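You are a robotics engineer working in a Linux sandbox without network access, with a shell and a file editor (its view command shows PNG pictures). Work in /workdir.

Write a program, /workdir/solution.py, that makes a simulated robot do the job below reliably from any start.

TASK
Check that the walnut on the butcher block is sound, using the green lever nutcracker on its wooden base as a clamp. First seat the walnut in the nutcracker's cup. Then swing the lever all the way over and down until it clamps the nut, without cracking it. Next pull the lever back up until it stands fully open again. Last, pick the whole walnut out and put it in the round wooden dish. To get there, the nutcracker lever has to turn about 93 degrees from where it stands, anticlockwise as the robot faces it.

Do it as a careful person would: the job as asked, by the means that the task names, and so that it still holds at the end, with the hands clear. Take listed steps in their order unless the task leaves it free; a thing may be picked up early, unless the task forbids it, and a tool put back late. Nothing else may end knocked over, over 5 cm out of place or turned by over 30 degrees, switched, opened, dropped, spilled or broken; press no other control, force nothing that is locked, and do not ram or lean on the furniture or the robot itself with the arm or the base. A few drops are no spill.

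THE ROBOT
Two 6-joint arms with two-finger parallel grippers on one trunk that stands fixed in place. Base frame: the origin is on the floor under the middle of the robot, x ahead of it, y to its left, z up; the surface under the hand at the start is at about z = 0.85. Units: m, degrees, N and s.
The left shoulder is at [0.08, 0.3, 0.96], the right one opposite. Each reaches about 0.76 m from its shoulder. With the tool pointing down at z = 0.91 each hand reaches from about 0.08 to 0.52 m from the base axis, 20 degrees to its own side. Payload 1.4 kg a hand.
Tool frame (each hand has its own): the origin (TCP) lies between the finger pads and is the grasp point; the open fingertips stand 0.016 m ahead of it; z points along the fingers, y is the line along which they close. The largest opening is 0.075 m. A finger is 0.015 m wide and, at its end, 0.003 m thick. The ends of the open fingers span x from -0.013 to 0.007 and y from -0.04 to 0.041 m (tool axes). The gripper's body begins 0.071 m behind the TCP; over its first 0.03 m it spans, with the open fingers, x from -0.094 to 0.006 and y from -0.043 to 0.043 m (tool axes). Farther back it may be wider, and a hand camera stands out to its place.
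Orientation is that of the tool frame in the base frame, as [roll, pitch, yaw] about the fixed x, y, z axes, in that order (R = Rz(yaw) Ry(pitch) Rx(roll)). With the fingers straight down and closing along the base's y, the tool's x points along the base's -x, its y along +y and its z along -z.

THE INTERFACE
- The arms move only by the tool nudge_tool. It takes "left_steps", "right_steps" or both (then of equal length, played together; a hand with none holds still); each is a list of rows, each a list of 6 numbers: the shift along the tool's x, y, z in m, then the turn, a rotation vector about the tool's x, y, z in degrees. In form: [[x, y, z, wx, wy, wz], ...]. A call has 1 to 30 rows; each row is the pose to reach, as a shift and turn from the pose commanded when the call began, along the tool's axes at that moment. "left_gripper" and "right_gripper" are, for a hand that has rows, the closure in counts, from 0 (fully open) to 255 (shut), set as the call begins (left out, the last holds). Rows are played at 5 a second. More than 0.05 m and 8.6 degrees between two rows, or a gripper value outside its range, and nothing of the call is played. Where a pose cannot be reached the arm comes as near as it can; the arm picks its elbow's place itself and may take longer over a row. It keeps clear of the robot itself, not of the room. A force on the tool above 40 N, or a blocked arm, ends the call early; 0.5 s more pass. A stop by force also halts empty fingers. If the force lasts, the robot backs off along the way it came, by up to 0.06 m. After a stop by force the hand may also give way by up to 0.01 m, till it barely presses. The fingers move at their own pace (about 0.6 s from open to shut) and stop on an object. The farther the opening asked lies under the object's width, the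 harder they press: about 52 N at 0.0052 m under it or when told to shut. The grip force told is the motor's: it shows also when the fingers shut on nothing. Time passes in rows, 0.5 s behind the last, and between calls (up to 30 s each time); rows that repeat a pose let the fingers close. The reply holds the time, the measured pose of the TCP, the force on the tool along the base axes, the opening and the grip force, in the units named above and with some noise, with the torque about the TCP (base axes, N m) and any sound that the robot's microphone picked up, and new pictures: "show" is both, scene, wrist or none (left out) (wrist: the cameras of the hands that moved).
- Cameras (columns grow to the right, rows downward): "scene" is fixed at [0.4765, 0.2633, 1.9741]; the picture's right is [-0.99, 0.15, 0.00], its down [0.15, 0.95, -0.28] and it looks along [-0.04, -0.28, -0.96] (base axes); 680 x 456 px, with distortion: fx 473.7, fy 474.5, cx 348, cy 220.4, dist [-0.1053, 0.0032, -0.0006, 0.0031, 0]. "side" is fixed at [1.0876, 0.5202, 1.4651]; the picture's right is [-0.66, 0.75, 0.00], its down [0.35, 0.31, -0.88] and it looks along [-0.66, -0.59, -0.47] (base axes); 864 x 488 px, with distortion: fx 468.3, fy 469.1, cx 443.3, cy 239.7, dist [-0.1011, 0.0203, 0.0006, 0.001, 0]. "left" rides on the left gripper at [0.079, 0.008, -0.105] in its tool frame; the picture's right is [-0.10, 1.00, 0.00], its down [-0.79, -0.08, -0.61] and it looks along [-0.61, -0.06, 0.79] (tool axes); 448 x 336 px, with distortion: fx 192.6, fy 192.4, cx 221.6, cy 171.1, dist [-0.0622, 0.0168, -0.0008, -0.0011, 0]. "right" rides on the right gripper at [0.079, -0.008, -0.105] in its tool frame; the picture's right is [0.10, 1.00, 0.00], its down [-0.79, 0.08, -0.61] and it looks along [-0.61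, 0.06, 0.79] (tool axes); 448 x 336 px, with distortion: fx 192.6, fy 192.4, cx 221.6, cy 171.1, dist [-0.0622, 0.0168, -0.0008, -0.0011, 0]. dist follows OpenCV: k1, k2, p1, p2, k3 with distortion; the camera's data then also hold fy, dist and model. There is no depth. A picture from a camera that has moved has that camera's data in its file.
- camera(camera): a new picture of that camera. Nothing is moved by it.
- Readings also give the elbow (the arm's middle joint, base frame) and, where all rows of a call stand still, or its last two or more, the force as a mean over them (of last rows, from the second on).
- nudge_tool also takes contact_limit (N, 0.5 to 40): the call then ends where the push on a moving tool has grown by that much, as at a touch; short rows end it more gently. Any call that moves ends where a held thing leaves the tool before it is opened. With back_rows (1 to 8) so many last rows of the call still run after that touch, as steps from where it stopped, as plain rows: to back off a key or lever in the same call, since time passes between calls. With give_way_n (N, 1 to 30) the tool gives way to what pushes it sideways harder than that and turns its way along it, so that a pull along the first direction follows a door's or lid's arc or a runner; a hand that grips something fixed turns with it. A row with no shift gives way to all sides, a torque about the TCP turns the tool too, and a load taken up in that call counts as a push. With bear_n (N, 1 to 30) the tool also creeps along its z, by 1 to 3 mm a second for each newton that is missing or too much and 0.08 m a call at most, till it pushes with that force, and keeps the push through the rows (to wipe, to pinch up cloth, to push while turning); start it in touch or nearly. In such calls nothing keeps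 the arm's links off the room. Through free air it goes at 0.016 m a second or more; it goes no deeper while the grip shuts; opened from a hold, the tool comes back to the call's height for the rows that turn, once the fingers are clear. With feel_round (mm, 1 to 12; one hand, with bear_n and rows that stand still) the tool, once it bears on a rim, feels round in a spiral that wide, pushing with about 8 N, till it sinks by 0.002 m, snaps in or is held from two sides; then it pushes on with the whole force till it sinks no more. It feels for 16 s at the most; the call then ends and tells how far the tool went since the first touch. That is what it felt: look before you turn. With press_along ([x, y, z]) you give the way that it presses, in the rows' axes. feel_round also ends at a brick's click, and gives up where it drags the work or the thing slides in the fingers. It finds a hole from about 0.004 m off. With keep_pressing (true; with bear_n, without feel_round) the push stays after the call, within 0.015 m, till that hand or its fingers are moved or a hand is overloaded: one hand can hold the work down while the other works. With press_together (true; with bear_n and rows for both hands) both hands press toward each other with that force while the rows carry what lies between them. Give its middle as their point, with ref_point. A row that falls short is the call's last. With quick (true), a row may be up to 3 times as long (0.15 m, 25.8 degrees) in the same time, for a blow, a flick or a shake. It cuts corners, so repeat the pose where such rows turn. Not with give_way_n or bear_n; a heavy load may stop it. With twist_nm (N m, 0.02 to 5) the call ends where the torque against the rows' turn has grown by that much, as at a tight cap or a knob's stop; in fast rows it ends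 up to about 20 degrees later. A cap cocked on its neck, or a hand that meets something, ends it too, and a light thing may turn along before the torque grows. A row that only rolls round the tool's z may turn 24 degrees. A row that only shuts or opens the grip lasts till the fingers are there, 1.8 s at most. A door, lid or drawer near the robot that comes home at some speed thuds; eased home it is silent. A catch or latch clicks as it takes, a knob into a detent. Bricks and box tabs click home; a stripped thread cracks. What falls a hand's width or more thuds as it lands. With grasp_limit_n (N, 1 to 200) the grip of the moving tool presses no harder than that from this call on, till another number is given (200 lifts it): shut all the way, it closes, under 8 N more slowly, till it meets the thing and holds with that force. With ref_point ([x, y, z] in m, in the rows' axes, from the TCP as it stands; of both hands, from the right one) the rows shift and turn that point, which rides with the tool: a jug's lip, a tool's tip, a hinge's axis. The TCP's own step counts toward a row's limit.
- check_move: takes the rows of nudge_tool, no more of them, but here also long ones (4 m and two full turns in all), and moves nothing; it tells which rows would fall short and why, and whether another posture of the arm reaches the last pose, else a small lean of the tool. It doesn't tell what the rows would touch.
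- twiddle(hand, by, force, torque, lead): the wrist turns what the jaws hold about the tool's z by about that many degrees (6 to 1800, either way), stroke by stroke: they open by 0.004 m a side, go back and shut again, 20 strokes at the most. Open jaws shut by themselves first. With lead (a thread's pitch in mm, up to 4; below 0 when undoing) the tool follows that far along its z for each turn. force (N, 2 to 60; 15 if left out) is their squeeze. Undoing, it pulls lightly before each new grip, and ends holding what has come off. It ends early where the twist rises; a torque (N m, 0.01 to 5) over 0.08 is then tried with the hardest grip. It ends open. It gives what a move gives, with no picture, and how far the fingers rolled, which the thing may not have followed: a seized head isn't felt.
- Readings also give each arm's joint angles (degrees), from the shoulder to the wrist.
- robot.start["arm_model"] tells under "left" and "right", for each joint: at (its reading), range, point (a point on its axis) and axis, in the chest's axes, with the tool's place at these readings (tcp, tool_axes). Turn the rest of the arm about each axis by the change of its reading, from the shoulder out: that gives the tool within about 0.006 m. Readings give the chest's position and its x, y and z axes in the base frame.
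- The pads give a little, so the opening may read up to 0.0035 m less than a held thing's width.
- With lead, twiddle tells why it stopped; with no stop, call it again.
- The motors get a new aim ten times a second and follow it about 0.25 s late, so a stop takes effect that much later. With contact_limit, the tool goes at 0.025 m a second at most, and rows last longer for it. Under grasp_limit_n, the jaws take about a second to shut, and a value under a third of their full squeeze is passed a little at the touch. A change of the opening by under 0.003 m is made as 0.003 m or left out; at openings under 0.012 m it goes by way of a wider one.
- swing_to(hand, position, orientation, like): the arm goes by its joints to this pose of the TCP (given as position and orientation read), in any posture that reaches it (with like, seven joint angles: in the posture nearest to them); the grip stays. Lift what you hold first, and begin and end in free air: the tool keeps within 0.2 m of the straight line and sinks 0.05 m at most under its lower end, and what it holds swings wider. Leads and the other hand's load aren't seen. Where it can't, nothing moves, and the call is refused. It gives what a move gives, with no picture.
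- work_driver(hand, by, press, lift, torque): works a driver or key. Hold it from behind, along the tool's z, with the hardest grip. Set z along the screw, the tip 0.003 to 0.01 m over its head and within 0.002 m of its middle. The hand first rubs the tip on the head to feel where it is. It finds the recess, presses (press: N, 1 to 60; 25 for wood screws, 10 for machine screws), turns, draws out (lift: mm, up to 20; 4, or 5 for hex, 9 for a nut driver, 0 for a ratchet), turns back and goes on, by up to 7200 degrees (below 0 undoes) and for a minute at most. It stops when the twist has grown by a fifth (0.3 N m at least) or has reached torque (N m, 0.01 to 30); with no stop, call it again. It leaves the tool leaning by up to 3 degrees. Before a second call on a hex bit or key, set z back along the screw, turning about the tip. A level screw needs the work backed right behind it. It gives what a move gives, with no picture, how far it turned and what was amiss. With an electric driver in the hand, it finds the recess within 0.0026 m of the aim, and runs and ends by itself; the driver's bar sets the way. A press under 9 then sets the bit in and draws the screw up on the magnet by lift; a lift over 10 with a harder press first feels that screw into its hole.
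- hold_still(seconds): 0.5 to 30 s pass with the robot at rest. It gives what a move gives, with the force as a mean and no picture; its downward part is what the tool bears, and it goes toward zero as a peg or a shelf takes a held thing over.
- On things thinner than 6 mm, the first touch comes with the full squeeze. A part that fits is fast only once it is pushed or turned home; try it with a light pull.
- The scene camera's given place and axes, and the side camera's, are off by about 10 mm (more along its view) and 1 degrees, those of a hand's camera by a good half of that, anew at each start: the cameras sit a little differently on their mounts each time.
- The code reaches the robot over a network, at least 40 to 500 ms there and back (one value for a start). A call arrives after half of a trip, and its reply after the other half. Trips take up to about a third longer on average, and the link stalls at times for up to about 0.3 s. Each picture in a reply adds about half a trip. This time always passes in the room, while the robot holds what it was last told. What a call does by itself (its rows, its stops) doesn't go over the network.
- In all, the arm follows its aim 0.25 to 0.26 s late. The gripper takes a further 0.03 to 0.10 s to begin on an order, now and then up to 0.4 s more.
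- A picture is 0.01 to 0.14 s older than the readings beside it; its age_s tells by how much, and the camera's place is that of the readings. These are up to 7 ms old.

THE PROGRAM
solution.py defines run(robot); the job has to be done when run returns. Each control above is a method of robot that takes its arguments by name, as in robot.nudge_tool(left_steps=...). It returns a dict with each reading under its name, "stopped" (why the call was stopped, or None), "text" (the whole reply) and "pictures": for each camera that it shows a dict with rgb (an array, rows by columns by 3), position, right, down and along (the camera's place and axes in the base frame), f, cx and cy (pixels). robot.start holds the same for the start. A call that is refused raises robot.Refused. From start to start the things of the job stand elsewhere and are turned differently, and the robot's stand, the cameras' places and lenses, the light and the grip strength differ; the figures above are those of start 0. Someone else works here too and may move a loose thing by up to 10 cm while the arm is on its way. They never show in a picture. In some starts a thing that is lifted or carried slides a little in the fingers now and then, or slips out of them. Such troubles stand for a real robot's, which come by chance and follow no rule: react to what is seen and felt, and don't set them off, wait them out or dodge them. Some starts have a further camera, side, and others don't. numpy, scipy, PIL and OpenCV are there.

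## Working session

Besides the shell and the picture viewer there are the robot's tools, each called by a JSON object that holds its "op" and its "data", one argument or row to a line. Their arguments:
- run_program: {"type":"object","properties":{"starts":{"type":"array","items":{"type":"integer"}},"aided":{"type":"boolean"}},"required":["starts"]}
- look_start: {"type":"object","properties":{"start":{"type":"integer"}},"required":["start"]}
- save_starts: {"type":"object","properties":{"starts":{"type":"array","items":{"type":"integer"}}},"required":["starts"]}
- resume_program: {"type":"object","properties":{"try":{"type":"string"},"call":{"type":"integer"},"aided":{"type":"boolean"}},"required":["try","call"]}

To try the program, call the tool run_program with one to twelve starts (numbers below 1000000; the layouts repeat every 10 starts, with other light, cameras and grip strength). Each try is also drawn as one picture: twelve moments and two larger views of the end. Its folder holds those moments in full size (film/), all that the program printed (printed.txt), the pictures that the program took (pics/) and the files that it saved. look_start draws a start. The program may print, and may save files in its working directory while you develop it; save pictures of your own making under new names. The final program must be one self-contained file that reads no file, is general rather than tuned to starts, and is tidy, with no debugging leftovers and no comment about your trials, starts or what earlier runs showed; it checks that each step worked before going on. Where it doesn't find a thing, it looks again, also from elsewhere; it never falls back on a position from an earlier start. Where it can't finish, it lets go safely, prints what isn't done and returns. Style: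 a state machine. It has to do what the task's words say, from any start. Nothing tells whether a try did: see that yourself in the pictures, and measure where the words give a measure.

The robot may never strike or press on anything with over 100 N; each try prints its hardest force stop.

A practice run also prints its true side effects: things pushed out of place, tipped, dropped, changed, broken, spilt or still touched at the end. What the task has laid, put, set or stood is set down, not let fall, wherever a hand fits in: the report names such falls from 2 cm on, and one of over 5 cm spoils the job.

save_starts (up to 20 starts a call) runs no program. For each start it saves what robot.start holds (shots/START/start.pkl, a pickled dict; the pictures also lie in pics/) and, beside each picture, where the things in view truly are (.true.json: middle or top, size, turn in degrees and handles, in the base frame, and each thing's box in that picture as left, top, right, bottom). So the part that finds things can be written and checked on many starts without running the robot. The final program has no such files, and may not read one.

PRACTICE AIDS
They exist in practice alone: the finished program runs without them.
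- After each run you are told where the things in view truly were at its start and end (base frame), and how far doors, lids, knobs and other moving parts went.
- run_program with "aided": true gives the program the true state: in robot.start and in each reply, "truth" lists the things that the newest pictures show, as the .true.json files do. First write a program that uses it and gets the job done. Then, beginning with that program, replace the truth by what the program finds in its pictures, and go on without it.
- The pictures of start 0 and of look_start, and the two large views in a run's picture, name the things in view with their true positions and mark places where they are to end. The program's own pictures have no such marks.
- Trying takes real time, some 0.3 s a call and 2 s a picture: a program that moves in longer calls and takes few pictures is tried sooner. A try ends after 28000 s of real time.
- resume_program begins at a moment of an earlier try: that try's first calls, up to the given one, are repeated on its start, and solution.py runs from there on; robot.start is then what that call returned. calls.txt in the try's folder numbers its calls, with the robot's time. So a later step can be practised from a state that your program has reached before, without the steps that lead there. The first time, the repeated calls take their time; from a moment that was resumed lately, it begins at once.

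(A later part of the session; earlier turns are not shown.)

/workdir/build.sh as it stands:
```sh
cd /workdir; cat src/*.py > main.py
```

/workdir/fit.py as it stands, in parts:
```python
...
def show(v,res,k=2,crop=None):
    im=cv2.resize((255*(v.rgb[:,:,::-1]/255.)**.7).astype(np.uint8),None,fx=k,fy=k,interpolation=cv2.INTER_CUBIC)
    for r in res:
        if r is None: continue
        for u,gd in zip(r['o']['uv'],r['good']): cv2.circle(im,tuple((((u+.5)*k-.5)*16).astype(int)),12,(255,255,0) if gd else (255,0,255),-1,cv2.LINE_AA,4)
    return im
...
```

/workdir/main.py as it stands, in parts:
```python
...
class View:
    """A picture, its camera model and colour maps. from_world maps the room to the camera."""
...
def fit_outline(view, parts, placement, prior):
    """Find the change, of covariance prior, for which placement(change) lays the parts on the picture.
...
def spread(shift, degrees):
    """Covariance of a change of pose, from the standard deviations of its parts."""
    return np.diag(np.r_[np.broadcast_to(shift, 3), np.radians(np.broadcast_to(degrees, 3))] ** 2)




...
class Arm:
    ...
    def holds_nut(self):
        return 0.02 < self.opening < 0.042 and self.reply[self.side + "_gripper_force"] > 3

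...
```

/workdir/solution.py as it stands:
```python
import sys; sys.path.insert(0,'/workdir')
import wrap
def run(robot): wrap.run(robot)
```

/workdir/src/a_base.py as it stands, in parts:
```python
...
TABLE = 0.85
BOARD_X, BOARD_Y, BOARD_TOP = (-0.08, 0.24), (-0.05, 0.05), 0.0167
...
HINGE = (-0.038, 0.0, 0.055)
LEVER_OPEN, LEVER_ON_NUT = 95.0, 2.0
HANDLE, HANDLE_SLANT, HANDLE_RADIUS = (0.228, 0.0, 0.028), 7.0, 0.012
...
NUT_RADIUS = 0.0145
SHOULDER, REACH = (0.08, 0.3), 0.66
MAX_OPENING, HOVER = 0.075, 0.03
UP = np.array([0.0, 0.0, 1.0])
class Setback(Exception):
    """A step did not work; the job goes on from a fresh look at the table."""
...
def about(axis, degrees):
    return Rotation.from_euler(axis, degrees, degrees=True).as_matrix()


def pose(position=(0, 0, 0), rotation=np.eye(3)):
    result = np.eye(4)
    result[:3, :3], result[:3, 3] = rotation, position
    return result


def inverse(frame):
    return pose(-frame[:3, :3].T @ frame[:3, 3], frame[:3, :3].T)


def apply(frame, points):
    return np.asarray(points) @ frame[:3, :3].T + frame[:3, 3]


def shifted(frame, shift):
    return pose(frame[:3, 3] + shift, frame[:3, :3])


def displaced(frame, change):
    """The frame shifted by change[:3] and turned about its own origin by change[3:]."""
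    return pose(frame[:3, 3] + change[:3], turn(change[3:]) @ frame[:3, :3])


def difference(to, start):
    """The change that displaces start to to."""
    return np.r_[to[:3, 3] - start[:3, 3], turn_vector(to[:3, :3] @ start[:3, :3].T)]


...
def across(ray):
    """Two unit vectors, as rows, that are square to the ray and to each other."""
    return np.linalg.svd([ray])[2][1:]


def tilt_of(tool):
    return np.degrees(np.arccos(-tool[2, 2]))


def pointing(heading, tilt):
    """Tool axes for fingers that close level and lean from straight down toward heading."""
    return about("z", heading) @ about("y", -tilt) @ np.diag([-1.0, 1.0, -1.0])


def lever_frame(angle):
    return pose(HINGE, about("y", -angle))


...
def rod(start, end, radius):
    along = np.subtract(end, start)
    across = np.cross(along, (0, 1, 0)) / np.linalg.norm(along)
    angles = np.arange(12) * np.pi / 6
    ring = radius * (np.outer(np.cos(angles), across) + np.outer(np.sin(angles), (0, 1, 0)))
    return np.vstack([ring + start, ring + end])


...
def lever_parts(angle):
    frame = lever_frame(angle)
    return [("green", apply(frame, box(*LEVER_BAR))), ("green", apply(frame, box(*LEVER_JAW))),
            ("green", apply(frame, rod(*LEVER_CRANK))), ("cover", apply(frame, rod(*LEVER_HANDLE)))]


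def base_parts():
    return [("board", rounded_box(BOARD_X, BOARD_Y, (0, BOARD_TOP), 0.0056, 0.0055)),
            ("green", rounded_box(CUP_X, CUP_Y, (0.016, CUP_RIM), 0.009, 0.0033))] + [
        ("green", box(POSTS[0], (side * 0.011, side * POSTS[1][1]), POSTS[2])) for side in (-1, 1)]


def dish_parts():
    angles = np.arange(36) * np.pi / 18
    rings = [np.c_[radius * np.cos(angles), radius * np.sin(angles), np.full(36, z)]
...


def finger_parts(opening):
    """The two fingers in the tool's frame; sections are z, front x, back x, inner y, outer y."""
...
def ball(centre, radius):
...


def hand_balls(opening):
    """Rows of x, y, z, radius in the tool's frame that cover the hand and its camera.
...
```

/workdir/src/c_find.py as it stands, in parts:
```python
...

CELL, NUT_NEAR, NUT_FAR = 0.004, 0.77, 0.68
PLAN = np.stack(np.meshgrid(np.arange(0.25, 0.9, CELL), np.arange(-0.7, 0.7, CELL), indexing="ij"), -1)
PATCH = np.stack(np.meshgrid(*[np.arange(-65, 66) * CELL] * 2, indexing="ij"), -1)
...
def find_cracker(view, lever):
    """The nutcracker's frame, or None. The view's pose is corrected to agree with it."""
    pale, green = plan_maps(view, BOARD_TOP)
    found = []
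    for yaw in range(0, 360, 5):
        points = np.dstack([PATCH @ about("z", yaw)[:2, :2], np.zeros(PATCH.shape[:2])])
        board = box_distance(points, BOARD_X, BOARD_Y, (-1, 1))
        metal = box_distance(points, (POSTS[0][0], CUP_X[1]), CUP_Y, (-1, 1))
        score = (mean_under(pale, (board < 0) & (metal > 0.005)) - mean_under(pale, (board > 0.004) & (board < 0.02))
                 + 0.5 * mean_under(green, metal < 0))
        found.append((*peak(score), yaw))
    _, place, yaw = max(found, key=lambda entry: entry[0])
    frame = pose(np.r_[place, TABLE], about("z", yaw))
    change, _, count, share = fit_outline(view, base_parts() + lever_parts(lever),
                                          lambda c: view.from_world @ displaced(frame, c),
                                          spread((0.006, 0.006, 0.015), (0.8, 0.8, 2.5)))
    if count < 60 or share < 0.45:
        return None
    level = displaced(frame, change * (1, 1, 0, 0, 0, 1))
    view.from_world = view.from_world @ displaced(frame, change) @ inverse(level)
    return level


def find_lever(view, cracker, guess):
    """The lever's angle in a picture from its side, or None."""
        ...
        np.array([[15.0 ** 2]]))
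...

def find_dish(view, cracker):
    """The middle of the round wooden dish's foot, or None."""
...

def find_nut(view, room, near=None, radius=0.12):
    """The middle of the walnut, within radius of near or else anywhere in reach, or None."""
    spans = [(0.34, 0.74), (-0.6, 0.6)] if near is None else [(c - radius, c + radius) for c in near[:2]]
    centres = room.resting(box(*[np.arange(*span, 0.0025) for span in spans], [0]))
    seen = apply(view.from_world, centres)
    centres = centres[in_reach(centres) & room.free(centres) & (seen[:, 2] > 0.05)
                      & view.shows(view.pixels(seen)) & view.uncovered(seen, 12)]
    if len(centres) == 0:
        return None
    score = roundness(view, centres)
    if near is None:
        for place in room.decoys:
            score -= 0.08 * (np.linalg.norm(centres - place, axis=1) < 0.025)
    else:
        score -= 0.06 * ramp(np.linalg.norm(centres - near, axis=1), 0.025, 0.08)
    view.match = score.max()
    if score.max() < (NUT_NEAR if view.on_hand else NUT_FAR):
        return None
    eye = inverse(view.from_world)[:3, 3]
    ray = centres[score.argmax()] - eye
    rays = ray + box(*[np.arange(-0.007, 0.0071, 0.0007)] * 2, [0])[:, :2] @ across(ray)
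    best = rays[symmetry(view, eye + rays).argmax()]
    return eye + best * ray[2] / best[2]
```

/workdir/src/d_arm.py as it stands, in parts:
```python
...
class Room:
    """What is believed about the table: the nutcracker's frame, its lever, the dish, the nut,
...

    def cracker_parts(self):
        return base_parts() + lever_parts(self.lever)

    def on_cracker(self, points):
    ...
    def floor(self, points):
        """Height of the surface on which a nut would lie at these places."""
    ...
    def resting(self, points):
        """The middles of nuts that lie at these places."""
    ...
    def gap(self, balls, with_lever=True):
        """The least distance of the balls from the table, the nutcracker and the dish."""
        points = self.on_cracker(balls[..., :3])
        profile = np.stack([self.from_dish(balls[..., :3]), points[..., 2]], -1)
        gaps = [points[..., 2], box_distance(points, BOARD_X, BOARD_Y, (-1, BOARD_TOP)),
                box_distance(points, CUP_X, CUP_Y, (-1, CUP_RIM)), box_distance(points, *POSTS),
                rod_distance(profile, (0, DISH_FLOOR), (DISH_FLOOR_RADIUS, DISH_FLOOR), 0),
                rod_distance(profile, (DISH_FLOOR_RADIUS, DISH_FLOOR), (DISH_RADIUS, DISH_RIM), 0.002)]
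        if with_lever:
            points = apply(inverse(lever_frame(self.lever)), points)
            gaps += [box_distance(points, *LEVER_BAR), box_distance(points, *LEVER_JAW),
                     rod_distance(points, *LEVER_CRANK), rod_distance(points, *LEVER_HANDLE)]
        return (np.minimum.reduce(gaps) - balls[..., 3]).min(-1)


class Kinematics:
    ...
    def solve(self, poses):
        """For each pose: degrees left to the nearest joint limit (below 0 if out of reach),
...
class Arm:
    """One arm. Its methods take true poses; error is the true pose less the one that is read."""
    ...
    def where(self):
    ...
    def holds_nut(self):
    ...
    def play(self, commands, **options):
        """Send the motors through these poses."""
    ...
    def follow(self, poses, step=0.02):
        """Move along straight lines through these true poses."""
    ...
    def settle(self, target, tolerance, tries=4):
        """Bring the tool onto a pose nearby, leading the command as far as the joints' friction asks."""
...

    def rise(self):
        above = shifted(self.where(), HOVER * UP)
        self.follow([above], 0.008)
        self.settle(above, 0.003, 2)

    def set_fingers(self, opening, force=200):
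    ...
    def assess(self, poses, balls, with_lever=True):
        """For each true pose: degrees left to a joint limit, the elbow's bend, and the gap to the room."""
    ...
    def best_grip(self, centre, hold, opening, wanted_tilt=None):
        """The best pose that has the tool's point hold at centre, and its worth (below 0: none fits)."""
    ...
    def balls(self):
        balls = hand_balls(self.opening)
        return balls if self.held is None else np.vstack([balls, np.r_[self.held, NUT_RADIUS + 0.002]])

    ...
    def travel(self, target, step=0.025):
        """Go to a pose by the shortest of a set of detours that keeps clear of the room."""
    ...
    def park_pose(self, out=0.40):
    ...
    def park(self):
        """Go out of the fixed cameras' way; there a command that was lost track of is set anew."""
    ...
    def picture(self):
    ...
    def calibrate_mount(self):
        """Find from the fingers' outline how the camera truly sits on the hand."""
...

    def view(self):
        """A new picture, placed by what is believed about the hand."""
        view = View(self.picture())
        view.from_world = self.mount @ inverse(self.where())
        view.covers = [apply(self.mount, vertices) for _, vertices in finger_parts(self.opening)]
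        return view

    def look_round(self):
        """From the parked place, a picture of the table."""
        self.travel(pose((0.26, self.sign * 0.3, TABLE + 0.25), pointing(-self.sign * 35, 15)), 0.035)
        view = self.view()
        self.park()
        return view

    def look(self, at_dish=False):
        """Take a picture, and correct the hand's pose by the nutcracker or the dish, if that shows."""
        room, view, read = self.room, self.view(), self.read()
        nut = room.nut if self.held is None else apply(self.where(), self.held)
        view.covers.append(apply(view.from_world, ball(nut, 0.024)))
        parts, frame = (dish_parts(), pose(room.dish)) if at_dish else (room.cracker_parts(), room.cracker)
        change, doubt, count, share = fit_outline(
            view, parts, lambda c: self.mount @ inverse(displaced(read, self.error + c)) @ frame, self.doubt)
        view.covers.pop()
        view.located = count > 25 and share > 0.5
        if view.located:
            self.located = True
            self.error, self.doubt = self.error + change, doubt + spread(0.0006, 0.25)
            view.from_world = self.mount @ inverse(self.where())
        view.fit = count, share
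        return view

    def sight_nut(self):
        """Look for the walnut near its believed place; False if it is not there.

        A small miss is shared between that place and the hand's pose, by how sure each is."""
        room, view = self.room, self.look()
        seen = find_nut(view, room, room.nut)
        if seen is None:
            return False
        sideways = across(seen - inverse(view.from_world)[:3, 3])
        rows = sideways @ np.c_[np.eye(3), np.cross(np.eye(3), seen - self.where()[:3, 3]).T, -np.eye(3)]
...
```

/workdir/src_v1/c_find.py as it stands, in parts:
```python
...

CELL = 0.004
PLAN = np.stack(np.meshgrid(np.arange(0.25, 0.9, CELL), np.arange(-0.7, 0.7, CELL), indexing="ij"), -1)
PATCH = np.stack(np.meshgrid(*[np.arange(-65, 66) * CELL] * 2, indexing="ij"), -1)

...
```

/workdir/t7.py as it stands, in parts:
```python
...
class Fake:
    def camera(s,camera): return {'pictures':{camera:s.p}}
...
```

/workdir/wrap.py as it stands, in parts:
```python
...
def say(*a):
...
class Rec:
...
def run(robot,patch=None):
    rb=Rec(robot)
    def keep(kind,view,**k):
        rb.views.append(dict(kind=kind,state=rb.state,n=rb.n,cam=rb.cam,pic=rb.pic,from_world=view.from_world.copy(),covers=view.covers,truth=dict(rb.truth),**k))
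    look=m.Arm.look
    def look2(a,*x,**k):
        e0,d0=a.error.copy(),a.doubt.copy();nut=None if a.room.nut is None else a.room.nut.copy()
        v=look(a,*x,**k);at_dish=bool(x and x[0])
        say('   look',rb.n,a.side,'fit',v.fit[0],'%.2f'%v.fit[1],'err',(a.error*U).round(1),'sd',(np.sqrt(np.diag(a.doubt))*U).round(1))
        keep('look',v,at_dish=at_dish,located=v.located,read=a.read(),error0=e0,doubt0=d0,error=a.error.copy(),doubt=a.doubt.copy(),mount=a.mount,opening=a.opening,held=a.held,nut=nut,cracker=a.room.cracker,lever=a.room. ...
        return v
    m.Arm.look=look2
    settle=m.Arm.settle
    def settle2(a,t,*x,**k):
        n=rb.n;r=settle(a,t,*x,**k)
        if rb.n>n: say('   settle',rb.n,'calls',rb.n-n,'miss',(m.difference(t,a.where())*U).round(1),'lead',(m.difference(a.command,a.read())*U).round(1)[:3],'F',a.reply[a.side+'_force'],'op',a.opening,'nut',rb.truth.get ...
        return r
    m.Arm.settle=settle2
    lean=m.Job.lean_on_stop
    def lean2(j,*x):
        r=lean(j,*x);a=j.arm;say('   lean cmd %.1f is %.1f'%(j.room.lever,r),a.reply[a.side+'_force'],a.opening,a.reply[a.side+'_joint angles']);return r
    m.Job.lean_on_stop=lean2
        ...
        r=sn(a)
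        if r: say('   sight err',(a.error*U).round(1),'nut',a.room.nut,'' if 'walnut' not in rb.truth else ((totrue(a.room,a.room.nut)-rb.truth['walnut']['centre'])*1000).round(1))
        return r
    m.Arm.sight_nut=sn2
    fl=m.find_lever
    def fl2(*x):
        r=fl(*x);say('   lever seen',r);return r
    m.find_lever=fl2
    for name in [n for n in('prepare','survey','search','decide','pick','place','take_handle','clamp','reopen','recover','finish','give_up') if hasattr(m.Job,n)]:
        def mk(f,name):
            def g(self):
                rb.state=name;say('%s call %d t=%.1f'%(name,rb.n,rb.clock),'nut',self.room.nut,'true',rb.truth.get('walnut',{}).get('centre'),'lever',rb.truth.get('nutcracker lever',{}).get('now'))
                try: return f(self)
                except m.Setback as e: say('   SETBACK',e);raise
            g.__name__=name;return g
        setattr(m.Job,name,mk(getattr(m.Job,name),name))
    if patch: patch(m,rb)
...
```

```bash
cd /workdir && rm -rf src_v2 && cp -r src src_v2 && python - <<'E'
import re
def sub(f,a,b):
    s=open(f).read();assert s.count(a)==1,(f,a,s.count(a));open(f,'w').write(s.replace(a,b))
c='src/c_find.py'
sub(c,'CELL, NUT_NEAR, NUT_FAR = 0.004, 0.77, 0.68\n','CELL = 0.004\nNUT_FAINT, NUT_LIKELY, NUT_PLAIN = 0.6, 0.7, 0.76\n')
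sub(c,'''    change, _, count, share = fit_outline(view, base_parts() + lever_parts(lever),
                                          lambda c: view.from_world @ displaced(frame, c),
                                          spread((0.006, 0.006, 0.015), (0.8, 0.8, 2.5)))
''','''    lean = 3.0 if view.on_hand else 0.8
    change, _, count, share = fit_outline(view, base_parts() + lever_parts(lever),
                                          lambda c: view.from_world @ displaced(frame, c),
                                          spread((0.006, 0.006, 0.015), (lean, lean, 2.5)))
''')
sub(c,'''def find_nut(view, room, near=None, radius=0.12):
    """The middle of the walnut, within radius of near or else anywhere in reach, or None."""
    spans = [(0.34, 0.74), (-0.6, 0.6)] if near is None else [(c - radius, c + radius) for c in near[:2]]
''','''def find_nut(view, room, least, near=None, radius=0.12):
    """The middle of the walnut, within radius of near or else anywhere in the work area.

    None if nothing there has a roundness of least."""
    spans = WORK_AREA if near is None else [(c - radius, c + radius) for c in near[:2]]
''')
sub(c,'''    view.match = score.max()
    if score.max() < (NUT_NEAR if view.on_hand else NUT_FAR):
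''','''    if score.max() < least:
''')
sub('src/a_base.py','SHOULDER, REACH = (0.08, 0.3), 0.66\n','SHOULDER, REACH, WORK_AREA = (0.08, 0.3), 0.66, ((0.34, 0.72), (-0.48, 0.48))\n')
sub('src/a_base.py','''    across = np.cross(along, (0, 1, 0)) / np.linalg.norm(along)
''','''    square = np.cross(along, (0, 1, 0)) / np.linalg.norm(along)
''')
sub('src/a_base.py','np.outer(np.cos(angles), across)','np.outer(np.cos(angles), square)')
d='src/d_arm.py'
sub(d,'''    def cracker_parts(self):
''','''    def move_cracker(self, frame):
        """Believe in a new frame for the nutcracker; a nut that lies on it goes along."""
        if self.nut is not None and self.floor(self.nut) >= TABLE + BOARD_TOP:
            self.nut = apply(frame, self.on_cracker(self.nut))
        self.cracker = frame

    def reject_nut(self):
        self.decoys.append(self.nut)
        self.nut = None

    def cracker_parts(self):
''')
sub(d,'''        points = self.on_cracker(balls[..., :3])
        profile''','''        if self.cracker is None:
            return (balls[..., 2] - TABLE - balls[..., 3]).min(-1)
        points = self.on_cracker(balls[..., :3])
        profile''')
sub(d,'''        balls = hand_balls(self.opening)
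        return balls if''','''        """The hand, fingertips and all, and what it holds."""
        balls = hand_balls(self.opening)
        balls[:, 3] = np.maximum(balls[:, 3], 0.001)
        return balls if''')
s=open(d).read();i=s.index('    def view(self):');s=s[:i]+'''    def view(self):
        """A new picture once the arm has come to rest, placed by what is believed about the hand."""
        self.play([self.command] * 2)
        view = View(self.picture())
        view.from_world = self.mount @ inverse(self.where())
        view.covers = [apply(self.mount, vertices) for _, vertices in finger_parts(self.opening)]
        return view

    def look_round(self):
        """From the parked place, a picture of the table, taken from over its near edge."""
        self.travel(pose((0.3, self.sign * 0.22, TABLE + 0.19), pointing(-self.sign * 25, 18)), 0.035)
        view = self.view()
        self.park()
        return view

    def locate(self, view, by_dish=False):
        """Correct the hand's pose and its view by the nutcracker or the dish; False if that does not show."""
        room, read = self.room, self.read()
        parts, frame = (dish_parts(), pose(room.dish)) if by_dish else (room.cracker_parts(), room.cracker)

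        def fit(prior):
            return fit_outline(view, parts,
                               lambda c: self.mount @ inverse(displaced(read, self.error + c)) @ frame, prior)

        nut = room.nut if self.held is None else apply(self.where(), self.held)
        view.covers.append(apply(view.from_world, ball(nut, 0.024)))
        change, doubt, count, share = fit(self.doubt)
        if share < 0.7:
            wider = fit(self.doubt + spread(0.01, 2))
            if wider[3] > share + 0.2:
                change, doubt, count, share = wider
        view.covers.pop()
        if count <= 25 or share <= 0.5:
            return False
        self.located = True
        self.error, self.doubt = self.error + change, doubt + spread(0.0006, 0.25)
        view.from_world = self.mount @ inverse(self.where())
        return True

    def see_nut(self):
        """The walnut's middle as the hand's camera shows it now, if it is near its believed place."""
        room, view = self.room, self.view()
        self.locate(view, room.in_dish(room.nut))
        seen = find_nut(view, room, NUT_PLAIN, room.nut)
        return find_nut(view, room, NUT_LIKELY, room.nut, 0.015) if seen is None else seen

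    def sight_nut(self):
        """Bring the walnut's believed place into line with a new picture; False if it is not there.

        A small miss is shared between that place and the hand's pose, by how sure each is."""
        room, seen = self.room, self.see_nut()
        if seen is None:
            return False
        sideways = across(seen - (self.where() @ inverse(self.mount))[:3, 3])
        rows = sideways @ np.c_[np.eye(3), np.cross(np.eye(3), seen - self.where()[:3, 3]).T, -np.eye(3)]
        prior = np.diag([0] * 6 + [0.004, 0.004, 0.001]) ** 2
        prior[:6, :6] = self.doubt
        miss = sideways @ (room.nut - seen)
        weighed = np.linalg.solve(rows @ prior @ rows.T + 0.001 ** 2 * np.eye(2), miss)
        if miss @ weighed > 9:
            room.nut = room.resting(seen)
        else:
            change = prior @ rows.T @ weighed
            self.error, room.nut = self.error + change[:6], room.resting(room.nut + change[6:])
        return True
'''
open(d,'w').write(s)
E
cat > src/e_job.py <<'E'


# ---------------------------------------------------------------- the job

FLAT_HOLD, CUP_HOLD = np.array([0.0005, 0, 0.007]), np.array([0.002, 0, 0.0125])
FLAT_OPENING, CUP_OPENING = 0.06, 0.05
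NUT_GRIP, HANDLE_GRIP, CLAMP_LAG = 25, 8, 13
NEARLY_OPEN = LEVER_OPEN - 2.5
MAX_STEPS, MAX_SETBACKS = 90, 10


class Job:
    """The state machine: each state is a method that returns the next one, or None at the end.

    prepare -> survey -> decide -> pick -> place -> survey
                                -> take_handle -> clamp -> reopen -> survey
                                -> finish
    A setback in any state leads to recover, and too many of them to give_up."""

    def __init__(self, robot):
        self.robot, self.room = robot, Room()
        self.arms = [Arm(robot, side, self.room) for side in ("left", "right")]
        self.arm, self.target, self.handle_grip = self.arms[0], None, None
        self.clamped, self.failed = False, None

    def run(self):
        state, setbacks = self.prepare, 0
        for _ in range(MAX_STEPS):
            try:
                state = state()
            except (Setback, self.robot.Refused) as trouble:
                print(f"{state.__name__}: {trouble}")
                self.failed, state, setbacks = state, self.recover, setbacks + 1
            if state is None:
                return
            if setbacks > MAX_SETBACKS:
                break
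        self.give_up()

    # -- looking round and deciding

    def prepare(self):
        """Lift the hands off the table and learn how their cameras sit."""
        for arm in self.arms:
            if not arm.parked:
                calibrated = arm.calibrate_mount()
                arm.follow([shifted(arm.where(), (TABLE + 0.125 - arm.where()[2, 3]) * UP)])
                if not calibrated:
                    arm.calibrate_mount()
                arm.follow([arm.park_pose()], 0.035)
                arm.parked = True
        return self.survey

    def fixed_view(self, camera):
        return View(self.robot.camera(camera=camera)["pictures"][camera])

    def views(self):
        """Pictures of the whole table, the best viewpoint first."""
        yield self.fixed_view("scene")
        for arm in self.arms:
            if arm.held is None:
                yield arm.look_round()
        if "side" in self.robot.start["pictures"]:
            yield self.fixed_view("side")

    def spot_nut(self, view):
        """Whether the walnut's place is known after this view.

        A faint likeness is worth a closer look, unless such looks were in vain or the place is known."""
        room = self.room
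        hopeful = room.nut is None and len(room.decoys) < 2 and not view.on_hand
        nut = find_nut(view, room, NUT_FAINT if hopeful else NUT_PLAIN)
        if nut is not None:
            room.nut = room.resting(nut)
        return room.nut is not None

    def survey(self):
        """Find the nutcracker and the dish anew, and the walnut unless a hand holds it."""
        room, missing = self.room, {"nutcracker", "dish", "walnut"}
        for arm in self.arms:
            arm.park()
        for view in self.views():
            cracker = find_cracker(view, room.lever)
            if cracker is None:
                continue
            if "nutcracker" in missing:
                room.move_cracker(cracker)
                missing.remove("nutcracker")
            view.from_world = view.from_world @ cracker @ inverse(room.cracker)
            dish = find_dish(view, room.cracker) if "dish" in missing else None
            if dish is not None:
                room.dish = dish
                missing.remove("dish")
            if "walnut" in missing and (self.arm.held is not None or self.spot_nut(view)):
                missing.remove("walnut")
            if not missing:
                return self.decide
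        room.decoys = []
        raise Setback("not found: " + ", ".join(sorted(missing)))

    def goal(self):
        return self.room.resting(self.room.dish if self.clamped else self.room.cracker[:3, 3])

    def relay(self):
        """The place on the board where one arm leaves the walnut for the other."""
        return self.room.resting(apply(self.room.cracker, (0.11, 0, 0)))

    def decide(self):
        room = self.room
        if self.arm.held is not None:
            return self.carry_on
        if room.lever < NEARLY_OPEN or room.in_cup(room.nut) and not self.clamped:
            return self.take_handle
        if self.clamped and room.in_dish(room.nut):
            return self.finish
        return self.pick

    def finish(self):
        print("Done: the walnut was clamped, the lever stands open and the walnut lies in the dish.")

    # -- moving the walnut

    def grip_at(self, arm, centre, hold=None, tilt=None):
        in_cup = self.room.in_cup(centre)
        if hold is None:
            hold = CUP_HOLD if in_cup else FLAT_HOLD
        return arm.best_grip(centre, hold, CUP_OPENING if in_cup else FLAT_OPENING, tilt)

    def choose_carrier(self):
        """The arm that takes the walnut and where to: its goal, or the board for the other arm."""
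        nut, goal, relay = self.room.nut, self.goal(), self.relay()
        left, right = ([self.grip_at(arm, place)[1] for place in (nut, goal, relay)] for arm in self.arms)
        plans = []
        for arm, own, other in zip(self.arms, (left, right), (right, left)):
            plans.append((min(own[0], own[1]), arm, goal))
            if np.linalg.norm(relay - nut) > 0.04:
                plans.append((0.8 * min(own[0], own[2], other[2], other[1]), arm, relay))
        worth, arm, target = max(plans, key=lambda plan: plan[0])
        if worth < 0:
            self.room.reject_nut()
            raise Setback("the walnut or its goal is out of reach")
        return arm, target

    def overview(self, arm):
        """Let a parked arm get its bearings from a safe distance, and read the lever's angle in its picture."""
        room, self.arm = self.room, arm
        for aside, distance, tilt in ((10, 0.14, 52), (30, 0.18, 40)):
            heading = -arm.sign * aside - 15 * (arm.sign > 0)
            place = room.cracker[:3, 3] + about("z", heading) @ (-distance, 0, 0.16)
            arm.travel(pose(place, pointing(heading, tilt)), 0.035)
            view = arm.view()
            if arm.locate(view):
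                angle = find_lever(view, room.cracker, room.lever)
                if angle is not None and abs(angle - room.lever) > 2:
                    room.lever = min(angle, LEVER_OPEN)
                return
        raise Setback(f"the nutcracker does not show in the {arm.side} hand's camera")

    def find_nut_from(self, *vantages):
        for vantage in vantages:
            self.arm.travel(vantage)
            if self.arm.sight_nut():
                return
        self.room.reject_nut()
        raise Setback("the walnut is not where it was")

    def pick(self):
        """For the cup, take the walnut at the tilt it will be set down with, or it would roll there."""
        room = self.room
        arm, self.target = self.choose_carrier()
        self.overview(arm)
        if room.lever < NEARLY_OPEN:
            raise Setback(f"the lever stands at {room.lever:.0f} degrees, not fully open")
        before = room.nut
        arm.set_fingers(CUP_OPENING if room.in_cup(before) else FLAT_OPENING)
        grip, _ = self.grip_at(arm, before)
        vantages = [arm.vantage(shifted(grip, lift * UP)) for lift in (0, 0.05)]
        self.find_nut_from(*vantages)
        tilt = tilt_of(self.grip_at(arm, self.target)[0]) if room.in_cup(self.target) else None
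        grip, worth = self.grip_at(arm, room.nut, tilt=tilt)
        hold = apply(inverse(grip), room.nut)
        for _ in range(3):
            if worth < 0 or np.linalg.norm(room.nut - before) > 0.04 or room.in_cup(room.nut) != room.in_cup(before):
                raise Setback("the walnut has moved")
            self.find_nut_from(shifted(grip, HOVER * UP), vantages[0])
            grip = shifted(grip, room.nut - apply(grip, hold))
            if np.linalg.norm(difference(shifted(grip, HOVER * UP), arm.where())[:3]) < 0.012:
                break
        else:
            raise Setback("the walnut keeps moving")
        arm.lower(grip)
        arm.set_fingers(0, NUT_GRIP)
        if not arm.holds_nut():
            room.reject_nut()
            raise Setback("the fingers missed the walnut")
        room.decoys = []
        arm.held = apply(inverse(arm.where()), room.nut) * (1, 0, 1)
        arm.rise()
        return self.place

    def carry_on(self):
        """With the walnut still in the hand after a new survey, aim anew."""
        self.target = self.goal() if self.grip_at(self.arm, self.goal())[1] >= 0 else self.relay()
        self.overview(self.arm)
        return self.place

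    def place(self):
        room, arm = self.room, self.arm
        in_dish, located = room.in_dish(self.target), room.floor(self.target) == TABLE
        grip, worth = self.grip_at(arm, self.target, None if room.in_cup(self.target) else arm.held)
        if worth < 0:
            raise Setback("there is no room for the hand where the walnut has to go")
        grip = shifted(grip, (self.target - apply(grip, arm.held)) * (1, 1, 0) + (0.003 if in_dish else 0.001) * UP)
        vantage = arm.vantage(grip)
        for stop in (vantage, shifted(grip, HOVER * UP)):
            arm.travel(stop, 0.015)
            located |= arm.locate(arm.view(), in_dish)
            if not located:
                raise Setback(f"the {'dish' if in_dish else 'nutcracker'} is not where it was")
        arm.lower(grip)
        arm.held, room.nut = None, self.target
        arm.set_fingers(arm.opening + 0.014)
        arm.rise()
        seen = arm.see_nut()
        arm.travel(shifted(grip, (vantage[2, 3] - grip[2, 3]) * UP) if in_dish else vantage, 0.015)
        room.nut = arm.see_nut() if seen is None else seen
        if room.nut is None:
            raise Setback("the walnut did not stay where it was set down")
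        return self.survey

    # -- working the lever

    def handle_pose(self, angle, grip):
        return self.room.cracker @ lever_frame(angle) @ grip

    def lever_angle(self):
        """The lever's angle as told by the hand that holds it."""
        point = apply(self.arm.where() @ inverse(self.handle_grip), HANDLE)
        x, _, z = self.room.on_cracker(point) - HINGE
        return np.degrees(np.arctan2(z, x) - np.arctan2(HANDLE[2], HANDLE[0]))

    def holds_handle(self):
        return 0.015 < self.arm.opening < 0.035

    def choose_handle_grip(self):
        """The arm, and its pose in the lever's frame, that can best follow the whole swing."""
        plans, angles = [], np.arange(LEVER_ON_NUT - 14, LEVER_OPEN + 8, 7)
        for arm, side, slant in itertools.product(self.arms, (-1, 1), (0, 6, 12, 18)):
            square = np.array([(-1, 0, 0), (0, 0, side), (0, side, 0)]).T
            axes = about("y", -HANDLE_SLANT) @ square @ about("y", -slant)
            grip = pose(HANDLE + 0.004 * axes[:, 2], axes)
            poses = np.array([self.handle_pose(angle, grip) for angle in angles])
            spare, elbow, gap = arm.assess(poses, hand_balls(0.03), with_lever=False)
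            tightest = min(spare.min(), elbow.min() - 15, 1000 * gap[angles >= LEVER_ON_NUT].min(), 20)
            plans.append((tightest + 0.1 * min(elbow.min(), 60) - 0.1 * slant, arm, grip))
        worth, arm, grip = max(plans, key=lambda plan: plan[0])
        if worth < 0:
            raise Setback("no arm can follow the lever")
        return arm, grip

    def swing(self, to, step=3.0):
        count = int(np.ceil(abs(to - self.room.lever) / step))
        angles = np.linspace(self.room.lever, to, count + 1)[1:]
        self.arm.follow([self.handle_pose(angle, self.handle_grip) for angle in angles])
        self.room.lever = to
        if not self.holds_handle():
            raise Setback("the handle slipped out of the fingers")

    def take_handle(self):
        room = self.room
        arm, grip = self.choose_handle_grip()
        self.overview(arm)
        arm.set_fingers(MAX_OPENING)
        at = self.handle_pose(room.lever, grip)
        before = shifted(at, -0.06 * at[:3, 2])
        arm.travel(before)
        arm.settle(before, 0.003, 2)
        cracker = find_cracker(self.fixed_view("scene"), room.lever)
        if cracker is not None and np.linalg.norm(cracker[:3, 3] - room.cracker[:3, 3]) > 0.015:
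            raise Setback("the nutcracker has moved")
        self.handle_grip = grip
        arm.follow([at], 0.012)
        arm.settle(at, 0.003, 2)
        arm.set_fingers(0, HANDLE_GRIP)
        if not self.holds_handle():
            raise Setback("the fingers missed the handle")
        return self.clamp if room.in_cup(room.nut) and not self.clamped else self.reopen

    def lean_on_stop(self, way, lag, limit):
        """Swing on in small steps till the lever trails the command by lag; False if it passes limit first."""
        while way * (self.lever_angle() - limit) < 0:
            if way * (self.room.lever - self.lever_angle()) >= lag:
                return True
            self.swing(self.room.lever + 2 * way, 1.0)
        return False

    def clamp(self):
        """The arm is a soft spring: a command that leads the handle by CLAMP_LAG presses with some 8 N."""
        self.swing(LEVER_ON_NUT + 8)
        if not self.lean_on_stop(-1, CLAMP_LAG, LEVER_ON_NUT - 6):
            self.room.nut = None
            raise Setback("the lever met no walnut")
        self.arm.play([self.arm.command] * 4)
        if self.lever_angle() > LEVER_ON_NUT + 8:
            raise Setback(f"the lever stopped at {self.lever_angle():.0f} degrees, above the walnut")
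        self.clamped = True
        return self.reopen

    def reopen(self):
        self.swing(LEVER_OPEN - 4)
        self.swing(LEVER_OPEN + 4, 1.0)
        if not self.lean_on_stop(1, 3, LEVER_OPEN + 7) or self.lever_angle() < LEVER_OPEN - 7:
            raise Setback("the lever did not come to its open stop")
        self.swing(self.lever_angle() + 1, 1.0)
        self.let_go_of_handle(LEVER_OPEN)
        return self.survey

    def let_go_of_handle(self, angle):
        self.room.lever, self.handle_grip = min(angle, LEVER_OPEN), None
        self.arm.set_fingers(MAX_OPENING)
        here = self.arm.where()
        self.arm.follow([shifted(here, -0.06 * here[:3, 2])], 0.015)

    # -- setbacks

    def recover(self):
        """Bring the lever back up or let go of it, or lift the hand clear; then look afresh."""
        room, arm = self.room, self.arm
        if self.failed == self.prepare:
            return self.prepare
        if self.handle_grip is not None:
            room.lever = self.lever_angle()
            if self.failed == self.clamp and self.holds_handle():
                return self.reopen
            self.let_go_of_handle(room.lever)
        elif arm.held is not None and not arm.holds_nut():
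            arm.held = room.nut = None
        if self.failed in (self.pick, self.place) and not arm.parked:
            arm.rise()
        return self.survey

    def put_back(self):
        if self.arm.held is not None:
            self.target = self.room.nut
            self.place()

    def give_up(self):
        """Let go of the handle, put a held walnut back where it came from, clear the hands and report."""
        room, self.failed = self.room, None
        for step in (self.recover, self.put_back, *(arm.park for arm in self.arms)):
            try:
                step()
            except (Setback, self.robot.Refused) as trouble:
                print(f"{step.__name__}: {trouble}")
        lying = room.nut is not None and self.arm.held is None
        steps = {"seat the walnut in the cup": self.clamped or lying and room.in_cup(room.nut),
                 "clamp it": self.clamped,
                 "open the lever again": self.clamped and room.lever >= NEARLY_OPEN,
                 "put the walnut in the dish": self.clamped and lying and room.in_dish(room.nut)}
        print("Not done: " + ("; ".join(step for step, done in steps.items() if not done) or "the last check") + ".")


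def run(robot):
    Job(robot).run()
E
python - <<'E'
def sub(f,a,b):
    s=open(f).read();assert s.count(a)==1,(f,a,s.count(a));open(f,'w').write(s.replace(a,b))
sub('/workdir/src/d_arm.py','''    def rise(self):
''','''    def lower(self, target):
        """From above, line up over a pose and come straight down onto it."""
        self.settle(shifted(target, 0.02 * UP), (0.002, 0.002, 0.008))
        self.follow([target], 0.005)
        self.settle(target, 0.0018, 3)

    def rise(self):
''')
w='/workdir/wrap.py'
s=open(w).read();i=s.index('    look=m.Arm.look');j=s.index('    settle=m.Arm.settle')
s=s[:i]+'''    fo=m.fit_outline;fits=[]
    def fo2(*x):
        r=fo(*x);fits.append('%d %.2f'%r[2:]);return r
    m.fit_outline=fo2
    ro=m.roundness
    def ro2(view,c):
        r=ro(view,c);view.match=r.max();return r
    m.roundness=ro2
    look=m.Arm.locate
    def look2(a,v,at_dish=False):
        e0,d0=a.error.copy(),a.doubt.copy();nut=None if a.room.nut is None else a.room.nut.copy();fits.clear()
        ok=look(a,v,at_dish)
        say('   look',rb.n,a.side,'fit',' | '.join(fits),'' if ok else 'LOST','err',(a.error*U).round(1),'sd',(np.sqrt(np.diag(a.doubt))*U).round(1))
        keep('look',v,at_dish=at_dish,located=ok,read=a.read(),error0=e0,doubt0=d0,error=a.error.copy(),doubt=a.doubt.copy(),mount=a.mount,opening=a.opening,held=a.held,nut=nut,cracker=a.room.cracker,lever=a.room.lever,dish=a.room.dish)
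        return ok
    m.Arm.locate=look2
'''+s[j:]
s=s.replace("say('   lean cmd %.1f is %.1f'%(j.room.lever,r)","say('   lean cmd %.1f is %.1f'%(j.room.lever,j.lever_angle()),r")
s=s.replace("'search','decide'","'carry_on','decide'")
open(w,'w').write(s)
E
sh build.sh && python -c "import main" && cat summ.py
```

```text
import glob,sys,re,numpy as np
for f in sorted(glob.glob(f'runs/{sys.argv[1]}/trace.txt')):
    t=open(f).read().split('\n');o=[]
    fits=[float(l.split()[5]) for l in t if l.startswith('   look')];nuts=[(l.split()[2],float(l.split()[3])) for l in t if l.startswith('   nut')]
    print(f.split('/')[1],'picks',sum(l.startswith('pick') for l in t),'minfit',sorted(fits)[:3],'nut',min([s for c,s in nuts if c=='scene'],default=0),min([s for c,s in nuts if c!='scene'],default=0),'lever',[l.split()[2][:4] for l in t if 'lever seen' in l],[l.split()[2]+'/'+l.split()[4] for l in t if 'lean' in l])
    for l in t:
        if any(k in l for k in('SETBACK','STOPPED','NONE','text')): print('     ',l[:200])
```

```bash
cd /workdir && python - <<'E'
def sub(f,a,b):
    s=open(f).read();assert s.count(a)==1,(f,a,s.count(a));open(f,'w').write(s.replace(a,b))
e='src/e_job.py'
sub(e,'''        arm.travel(shifted(grip, (vantage[2, 3] - grip[2, 3]) * UP) if in_dish else vantage, 0.015)
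''','''        arm.travel(vantage, 0.015)
''')
s=open(e).read();i=s.index('    def recover(self):');j=s.index('    def put_back')
s=s[:i]+'''    def recover(self):
        if self.failed == self.prepare:
            return self.prepare
        if self.failed == self.clamp and self.holds_handle():
            self.room.lever = self.lever_angle()
            return self.reopen
        self.get_clear()
        return self.survey

    def get_clear(self):
        """Let go of all but a walnut that is held well, and lift a hand that is low."""
        arm = self.arm
        if self.handle_grip is not None:
            self.let_go_of_handle(self.lever_angle())
        if arm.held is not None and not arm.holds_nut():
            arm.held = self.room.nut = None
        if arm.where()[2, 3] < TABLE + 0.05:
            if arm.held is None:
                arm.set_fingers(CUP_OPENING)
            arm.rise()

'''+s[j:]
open(e,'w').write(s)
sub(e,'''        room, self.failed = self.room, None
        for step in (self.recover, self.put_back''','''        room = self.room
        for step in (self.get_clear, self.put_back''')
E
sh build.sh
cat > modes.py <<'E'
# development only: faults put into the program's beliefs or hand, to exercise its recoveries
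import fcntl, numpy as np, wrap
def pop():
    with open('/workdir/modes.txt','r+') as f:
        fcntl.flock(f,fcntl.LOCK_EX);L=f.read().split();f.seek(0);f.truncate();f.write(' '.join(L[1:]))
    return L[0] if L else 'none'
def once(obj,name,when,do):
    f=getattr(obj,name);st={'n':0}
    def g(self,*a,**k):
        st['n']+=1
        if st['n']==when: wrap.say('   FAULT',name);do(self)
        return f(self,*a,**k)
    g.__name__=name;setattr(obj,name,g)
def patch(m,rb):
    mode=pop();print('mode',mode);wrap.say('mode',mode);J=m.Job
    for mode in mode.split('+'):
        name,_,k=mode.partition(':');k=int(k or 1)
        if name=='blind':
            fv=J.fixed_view
            def blind(self,camera,fv=fv):
                v=fv(self,camera)
                if camera=='scene': p=dict(rb.pic);p['rgb']=p['rgb']*0+60;v=m.View(p)
                return v
            J.fixed_view=blind
        if name=='nut':
            def do(j): j.room.nut=j.room.resting(j.room.nut+[0.04*np.sign(.5-j.room.nut[0]),0.06,0])
            once(J,'pick',k,do)
        if name=='nutsmall':
            def do(j): j.room.nut=j.room.resting(j.room.nut+[0.015*np.sign(.5-j.room.nut[0]),0.02,0])
            once(J,'pick',k,do)
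        if name=='decoy':
            def do(j): j.room.nut=j.room.resting(np.array([.45,-.1,0]) if j.room.nut[1]>0 else np.array([.45,.3,0]))
            once(J,'pick',k,do)
        if name=='dish':
            def do(j):
                d=np.array([0.03*np.sign(.55-j.room.dish[0]),-0.075,0]);j.room.dish=j.room.dish+d;j.target=j.target+d
            once(J,'place',k,do)
        if name=='cracker':
            def do(j):
                d=np.array([-0.03,0.07,0]);j.room.cracker=m.shifted(j.room.cracker,d);j.target=j.target+d
            once(J,'place',k,do)
        if name=='empty':
            def do(j): j.room.nut=j.goal()
            once(J,'decide',1,do)
        if name=='slip':
            tr=m.Arm.travel;st={'n':0}
            def travel(a,t,*x,k=k,st=st,tr=tr):
                tr(a,t,*x)
                if a.held is not None:
                    st['n']+=1
                    if st['n']==k:
                        wrap.say('   FAULT slip');a.play([a.command]*3,**{a.side+'_gripper':90})
            m.Arm.travel=travel
        if name=='halfopen':
            def do(j):
                j.swing(60);raise m.Setback('test stop')
            once(J,'reopen',1,do)
        if name=='giveup':
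            def do(j):
                m.MAX_SETBACKS=0;raise m.Setback('test stop')
            once(J,'place',k,do)
        if name=='stop':
            def do(j):
                a=j.arm;a.command,a.command_known=a.read(),False;raise m.Setback('test stop')
            once(J,'place',k,do)
def run(robot): wrap.run(robot,patch)
E
cat > dev_solution.py <<'E'
import sys; sys.path.insert(0,'/workdir'); import modes
def run(robot): modes.run(robot)
E
cp dev_solution.py solution.py; echo "" > modes.txt
```

```text
(no output)
```

{"op": "run_program", "data": {
  "starts": [154,48,43,47,1050,44],
  "aided": true
}}

```text
start 154: the program ran to its end; ended at 259 s after 146 calls; force stops 0; side effects: none; picture: runs/014_start154/film.png
truly, at the start (base frame, m): walnut middle [0.403, 0.234, 0.865], turned 33.0 degrees; nutcracker cup top [0.54, -0.03, 0.871], turned 90.0 degrees; nutcracker lever middle [0.54, -0.093, 1.043], turned to 95.0 degrees (shut -9.0, open 95.0); nut dish middle [0.619, -0.215, 0.866], turned 176.0 degrees; lever nutcracker middle [0.54, 0.05, 0.883], turned 90.0 degrees; flour crock middle [0.49, -0.697, 0.995], turned 180.0 degrees; butter churn middle [0.82, 0.32, 0.938], turned -90.0 degrees; churn crank middle [0.82, 0.297, 0.971], turned to -0.0 degrees (shut 0.0, open 360.0)
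truly, at the end (base frame, m): walnut middle [0.618, -0.224, 0.87], turned -44.0 degrees; nutcracker cup top [0.54, -0.031, 0.871], turned 90.0 degrees; nutcracker lever middle [0.54, -0.094, 1.043], turned to 95.0 degrees (shut -9.0, open 95.0); nut dish middle [0.619, -0.215, 0.866], turned 176.0 degrees; flour crock middle [0.49, -0.697, 0.995], turned 180.0 degrees; crock lid middle [0.49, -0.697, 1.174], turned 180.0 degrees
truly, parts that move: nutcracker lever turns from -9 (shut) to 95 (open) degrees: 95 at the start, 1.9 to 95 on the way, 95 at the end; churn crank turns from 0 (shut) to 360 (open) degrees: -0 at the start, -0 to -0 on the way, -0 at the end; coffee mill crank turns from 0 (shut) to 360 (open) degrees: 0 at the start, 0 to 0 on the way, 0 at the end
mode none
Done: the walnut was clamped, the lever stands open and the walnut lies in the dish.

start 48: the program ran to its end; ended at 225 s after 153 calls; force stops 0; side effects: none; picture: runs/014_start48/film.png
truly, at the start (base frame, m): walnut middle [0.59, 0.255, 0.865], turned 129.0 degrees; nutcracker cup top [0.54, -0.03, 0.871], turned 90.0 degrees; nutcracker lever middle [0.54, -0.093, 1.043], turned to 95.0 degrees (shut -9.0, open 95.0); nut dish middle [0.58, -0.304, 0.866], turned -75.0 degrees; lever nutcracker middle [0.54, 0.05, 0.883], turned 90.0 degrees; flour crock middle [0.49, -0.697, 0.995], turned 180.0 degrees; butter churn middle [0.82, 0.32, 0.938], turned -90.0 degrees; churn crank middle [0.82, 0.297, 0.971], turned to -0.0 degrees (shut 0.0, open 360.0)
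truly, at the end (base frame, m): walnut middle [0.59, -0.318, 0.87], turned 99.0 degrees; nutcracker cup top [0.538, -0.031, 0.871], turned 91.0 degrees; nutcracker lever middle [0.539, -0.094, 1.043], turned to 95.0 degrees (shut -9.0, open 95.0); nut dish middle [0.58, -0.304, 0.866], turned -75.0 degrees; flour crock middle [0.49, -0.697, 0.995], turned 180.0 degrees; crock lid middle [0.49, -0.697, 1.174], turned 180.0 degrees; lever nutcracker middle [0.537, 0.048, 0.883], turned 91.0 degrees
truly, parts that move: nutcracker lever turns from -9 (shut) to 95 (open) degrees: 95 at the start, 1.8 to 95 on the way, 95 at the end; churn crank turns from 0 (shut) to 360 (open) degrees: -0 at the start, -0 to -0 on the way, -0 at the end; coffee mill crank turns from 0 (shut) to 360 (open) degrees: 0 at the start, 0 to 0 on the way, 0 at the end
mode none
Done: the walnut was clamped, the lever stands open and the walnut lies in the dish.

start 43: the program ran to its end; ended at 223 s after 143 calls; force stops 0; side effects: none; picture: runs/014_start43/film.png
truly, at the start (base frame, m): walnut middle [0.51, 0.278, 0.865], turned 48.0 degrees; nutcracker cup top [0.54, -0.08, 0.871], turned 90.0 degrees; nutcracker lever middle [0.54, -0.143, 1.043], turned to 95.0 degrees (shut -9.0, open 95.0); nut dish middle [0.585, -0.313, 0.866], turned 39.0 degrees; lever nutcracker middle [0.54, 0.0, 0.883], turned 90.0 degrees; tin cup middle [0.797, -0.42, 0.892], turned -180.0 degrees
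truly, at the end (base frame, m): walnut middle [0.571, -0.32, 0.87], turned -32.0 degrees; nutcracker cup top [0.54, -0.08, 0.871], turned 90.0 degrees; nutcracker lever middle [0.54, -0.143, 1.043], turned to 95.0 degrees (shut -9.0, open 95.0); nut dish middle [0.585, -0.313, 0.866], turned 39.0 degrees; flour crock middle [0.49, -0.747, 0.995], turned 180.0 degrees; crock lid middle [0.49, -0.747, 1.174], turned 180.0 degrees
truly, parts that move: nutcracker lever turns from -9 (shut) to 95 (open) degrees: 95 at the start, 1.8 to 95 on the way, 95 at the end; churn crank turns from 0 (shut) to 360 (open) degrees: -0 at the start, -0 to -0 on the way, -0 at the end; coffee mill crank turns from 0 (shut) to 360 (open) degrees: 0 at the start, 0 to 0 on the way, 0 at the end
mode none
Done: the walnut was clamped, the lever stands open and the walnut lies in the dish.

start 47: the program ran to its end; ended at 236 s after 145 calls; force stops 0; side effects: none; picture: runs/014_start47/film.png
truly, at the start (base frame, m): walnut middle [0.395, 0.267, 0.865], turned 8.0 degrees; nutcracker cup top [0.54, -0.03, 0.871], turned 90.0 degrees; nutcracker lever middle [0.54, -0.093, 1.043], turned to 95.0 degrees (shut -9.0, open 95.0); nut dish middle [0.474, -0.263, 0.866], turned 130.0 degrees; lever nutcracker middle [0.54, 0.05, 0.883], turned 90.0 degrees; flour crock middle [0.49, -0.697, 0.995], turned 180.0 degrees
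truly, at the end (base frame, m): walnut middle [0.472, -0.266, 0.87], turned -21.0 degrees; nutcracker cup top [0.541, -0.029, 0.871], turned 89.0 degrees; nutcracker lever middle [0.54, -0.092, 1.043], turned to 95.0 degrees (shut -9.0, open 95.0); nut dish middle [0.474, -0.263, 0.866], turned 130.0 degrees; flour crock middle [0.49, -0.697, 0.995], turned 180.0 degrees; crock lid middle [0.49, -0.697, 1.174], turned 180.0 degrees
truly, parts that move: nutcracker lever turns from -9 (shut) to 95 (open) degrees: 95 at the start, 1.9 to 95 on the way, 95 at the end; churn crank turns from 0 (shut) to 360 (open) degrees: -0 at the start, -0 to -0 on the way, -0 at the end; coffee mill crank turns from 0 (shut) to 360 (open) degrees: 0 at the start, 0 to 0 on the way, 0 at the end
mode none
pick: the walnut or its goal is out of reach
Done: the walnut was clamped, the lever stands open and the walnut lies in the dish.

start 1050: the program ran to its end; ended at 274 s after 137 calls; force stops 0; side effects: none; picture: runs/014_start1050/film.png
truly, at the start (base frame, m): walnut middle [0.589, 0.304, 0.865], turned 76.0 degrees; nutcracker cup top [0.54, -0.03, 0.871], turned 90.0 degrees; nutcracker lever middle [0.54, -0.093, 1.043], turned to 95.0 degrees (shut -9.0, open 95.0); nut dish middle [0.55, -0.328, 0.866], turned 160.0 degrees; lever nutcracker middle [0.54, 0.05, 0.883], turned 90.0 degrees; flour crock middle [0.49, -0.697, 0.995], turned 180.0 degrees; butter churn middle [0.82, 0.32, 0.938], turned -90.0 degrees; churn crank middle [0.82, 0.297, 0.971], turned to -0.0 degrees (shut 0.0, open 360.0)
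truly, at the end (base frame, m): walnut middle [0.545, -0.328, 0.87], turned 10.0 degrees; nutcracker cup top [0.54, -0.03, 0.871], turned 90.0 degrees; nutcracker lever middle [0.54, -0.093, 1.043], turned to 95.0 degrees (shut -9.0, open 95.0); nut dish middle [0.55, -0.328, 0.866], turned 160.0 degrees; flour crock middle [0.49, -0.697, 0.995], turned 180.0 degrees; crock lid middle [0.49, -0.697, 1.174], turned 180.0 degrees
truly, parts that move: nutcracker lever turns from -9 (shut) to 95 (open) degrees: 95 at the start, 2.1 to 95 on the way, 95 at the end; churn crank turns from 0 (shut) to 360 (open) degrees: -0 at the start, -0 to -0 on the way, -0 at the end; coffee mill crank turns from 0 (shut) to 360 (open) degrees: 0 at the start, 0 to 0 on the way, 0 at the end
mode none
Done: the walnut was clamped, the lever stands open and the walnut lies in the dish.

start 44: the program ran to its end; ended at 230 s after 145 calls; force stops 0; side effects: none; picture: runs/014_start44/film.png
truly, at the start (base frame, m): walnut middle [0.403, 0.234, 0.865], turned 33.0 degrees; nutcracker cup top [0.54, -0.03, 0.871], turned 90.0 degrees; nutcracker lever middle [0.54, -0.093, 1.043], turned to 95.0 degrees (shut -9.0, open 95.0); nut dish middle [0.619, -0.215, 0.866], turned 176.0 degrees; lever nutcracker middle [0.54, 0.05, 0.883], turned 90.0 degrees; tin cup middle [0.797, -0.37, 0.892], turned -180.0 degrees; flour crock middle [0.49, -0.697, 0.995], turned 180.0 degrees; butter churn middle [0.82, 0.32, 0.938], turned -90.0 degrees; churn crank middle [0.82, 0.297, 0.971], turned to -0.0 degrees (shut 0.0, open 360.0)
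truly, at the end (base frame, m): walnut middle [0.618, -0.217, 0.87], turned -20.0 degrees; nutcracker cup top [0.539, -0.031, 0.871], turned 91.0 degrees; nutcracker lever middle [0.54, -0.094, 1.043], turned to 95.0 degrees (shut -9.0, open 95.0); nut dish middle [0.619, -0.215, 0.866], turned 176.0 degrees; flour crock middle [0.49, -0.697, 0.995], turned 180.0 degrees; crock lid middle [0.49, -0.697, 1.174], turned 180.0 degrees
truly, parts that move: nutcracker lever turns from -9 (shut) to 95 (open) degrees: 95 at the start, 3 to 95 on the way, 95 at the end; churn crank turns from 0 (shut) to 360 (open) degrees: -0 at the start, -0 to -0 on the way, -0 at the end; coffee mill crank turns from 0 (shut) to 360 (open) degrees: 0 at the start, 0 to 0 on the way, 0 at the end
mode none
Done: the walnut was clamped, the lever stands open and the walnut lies in the dish.
```

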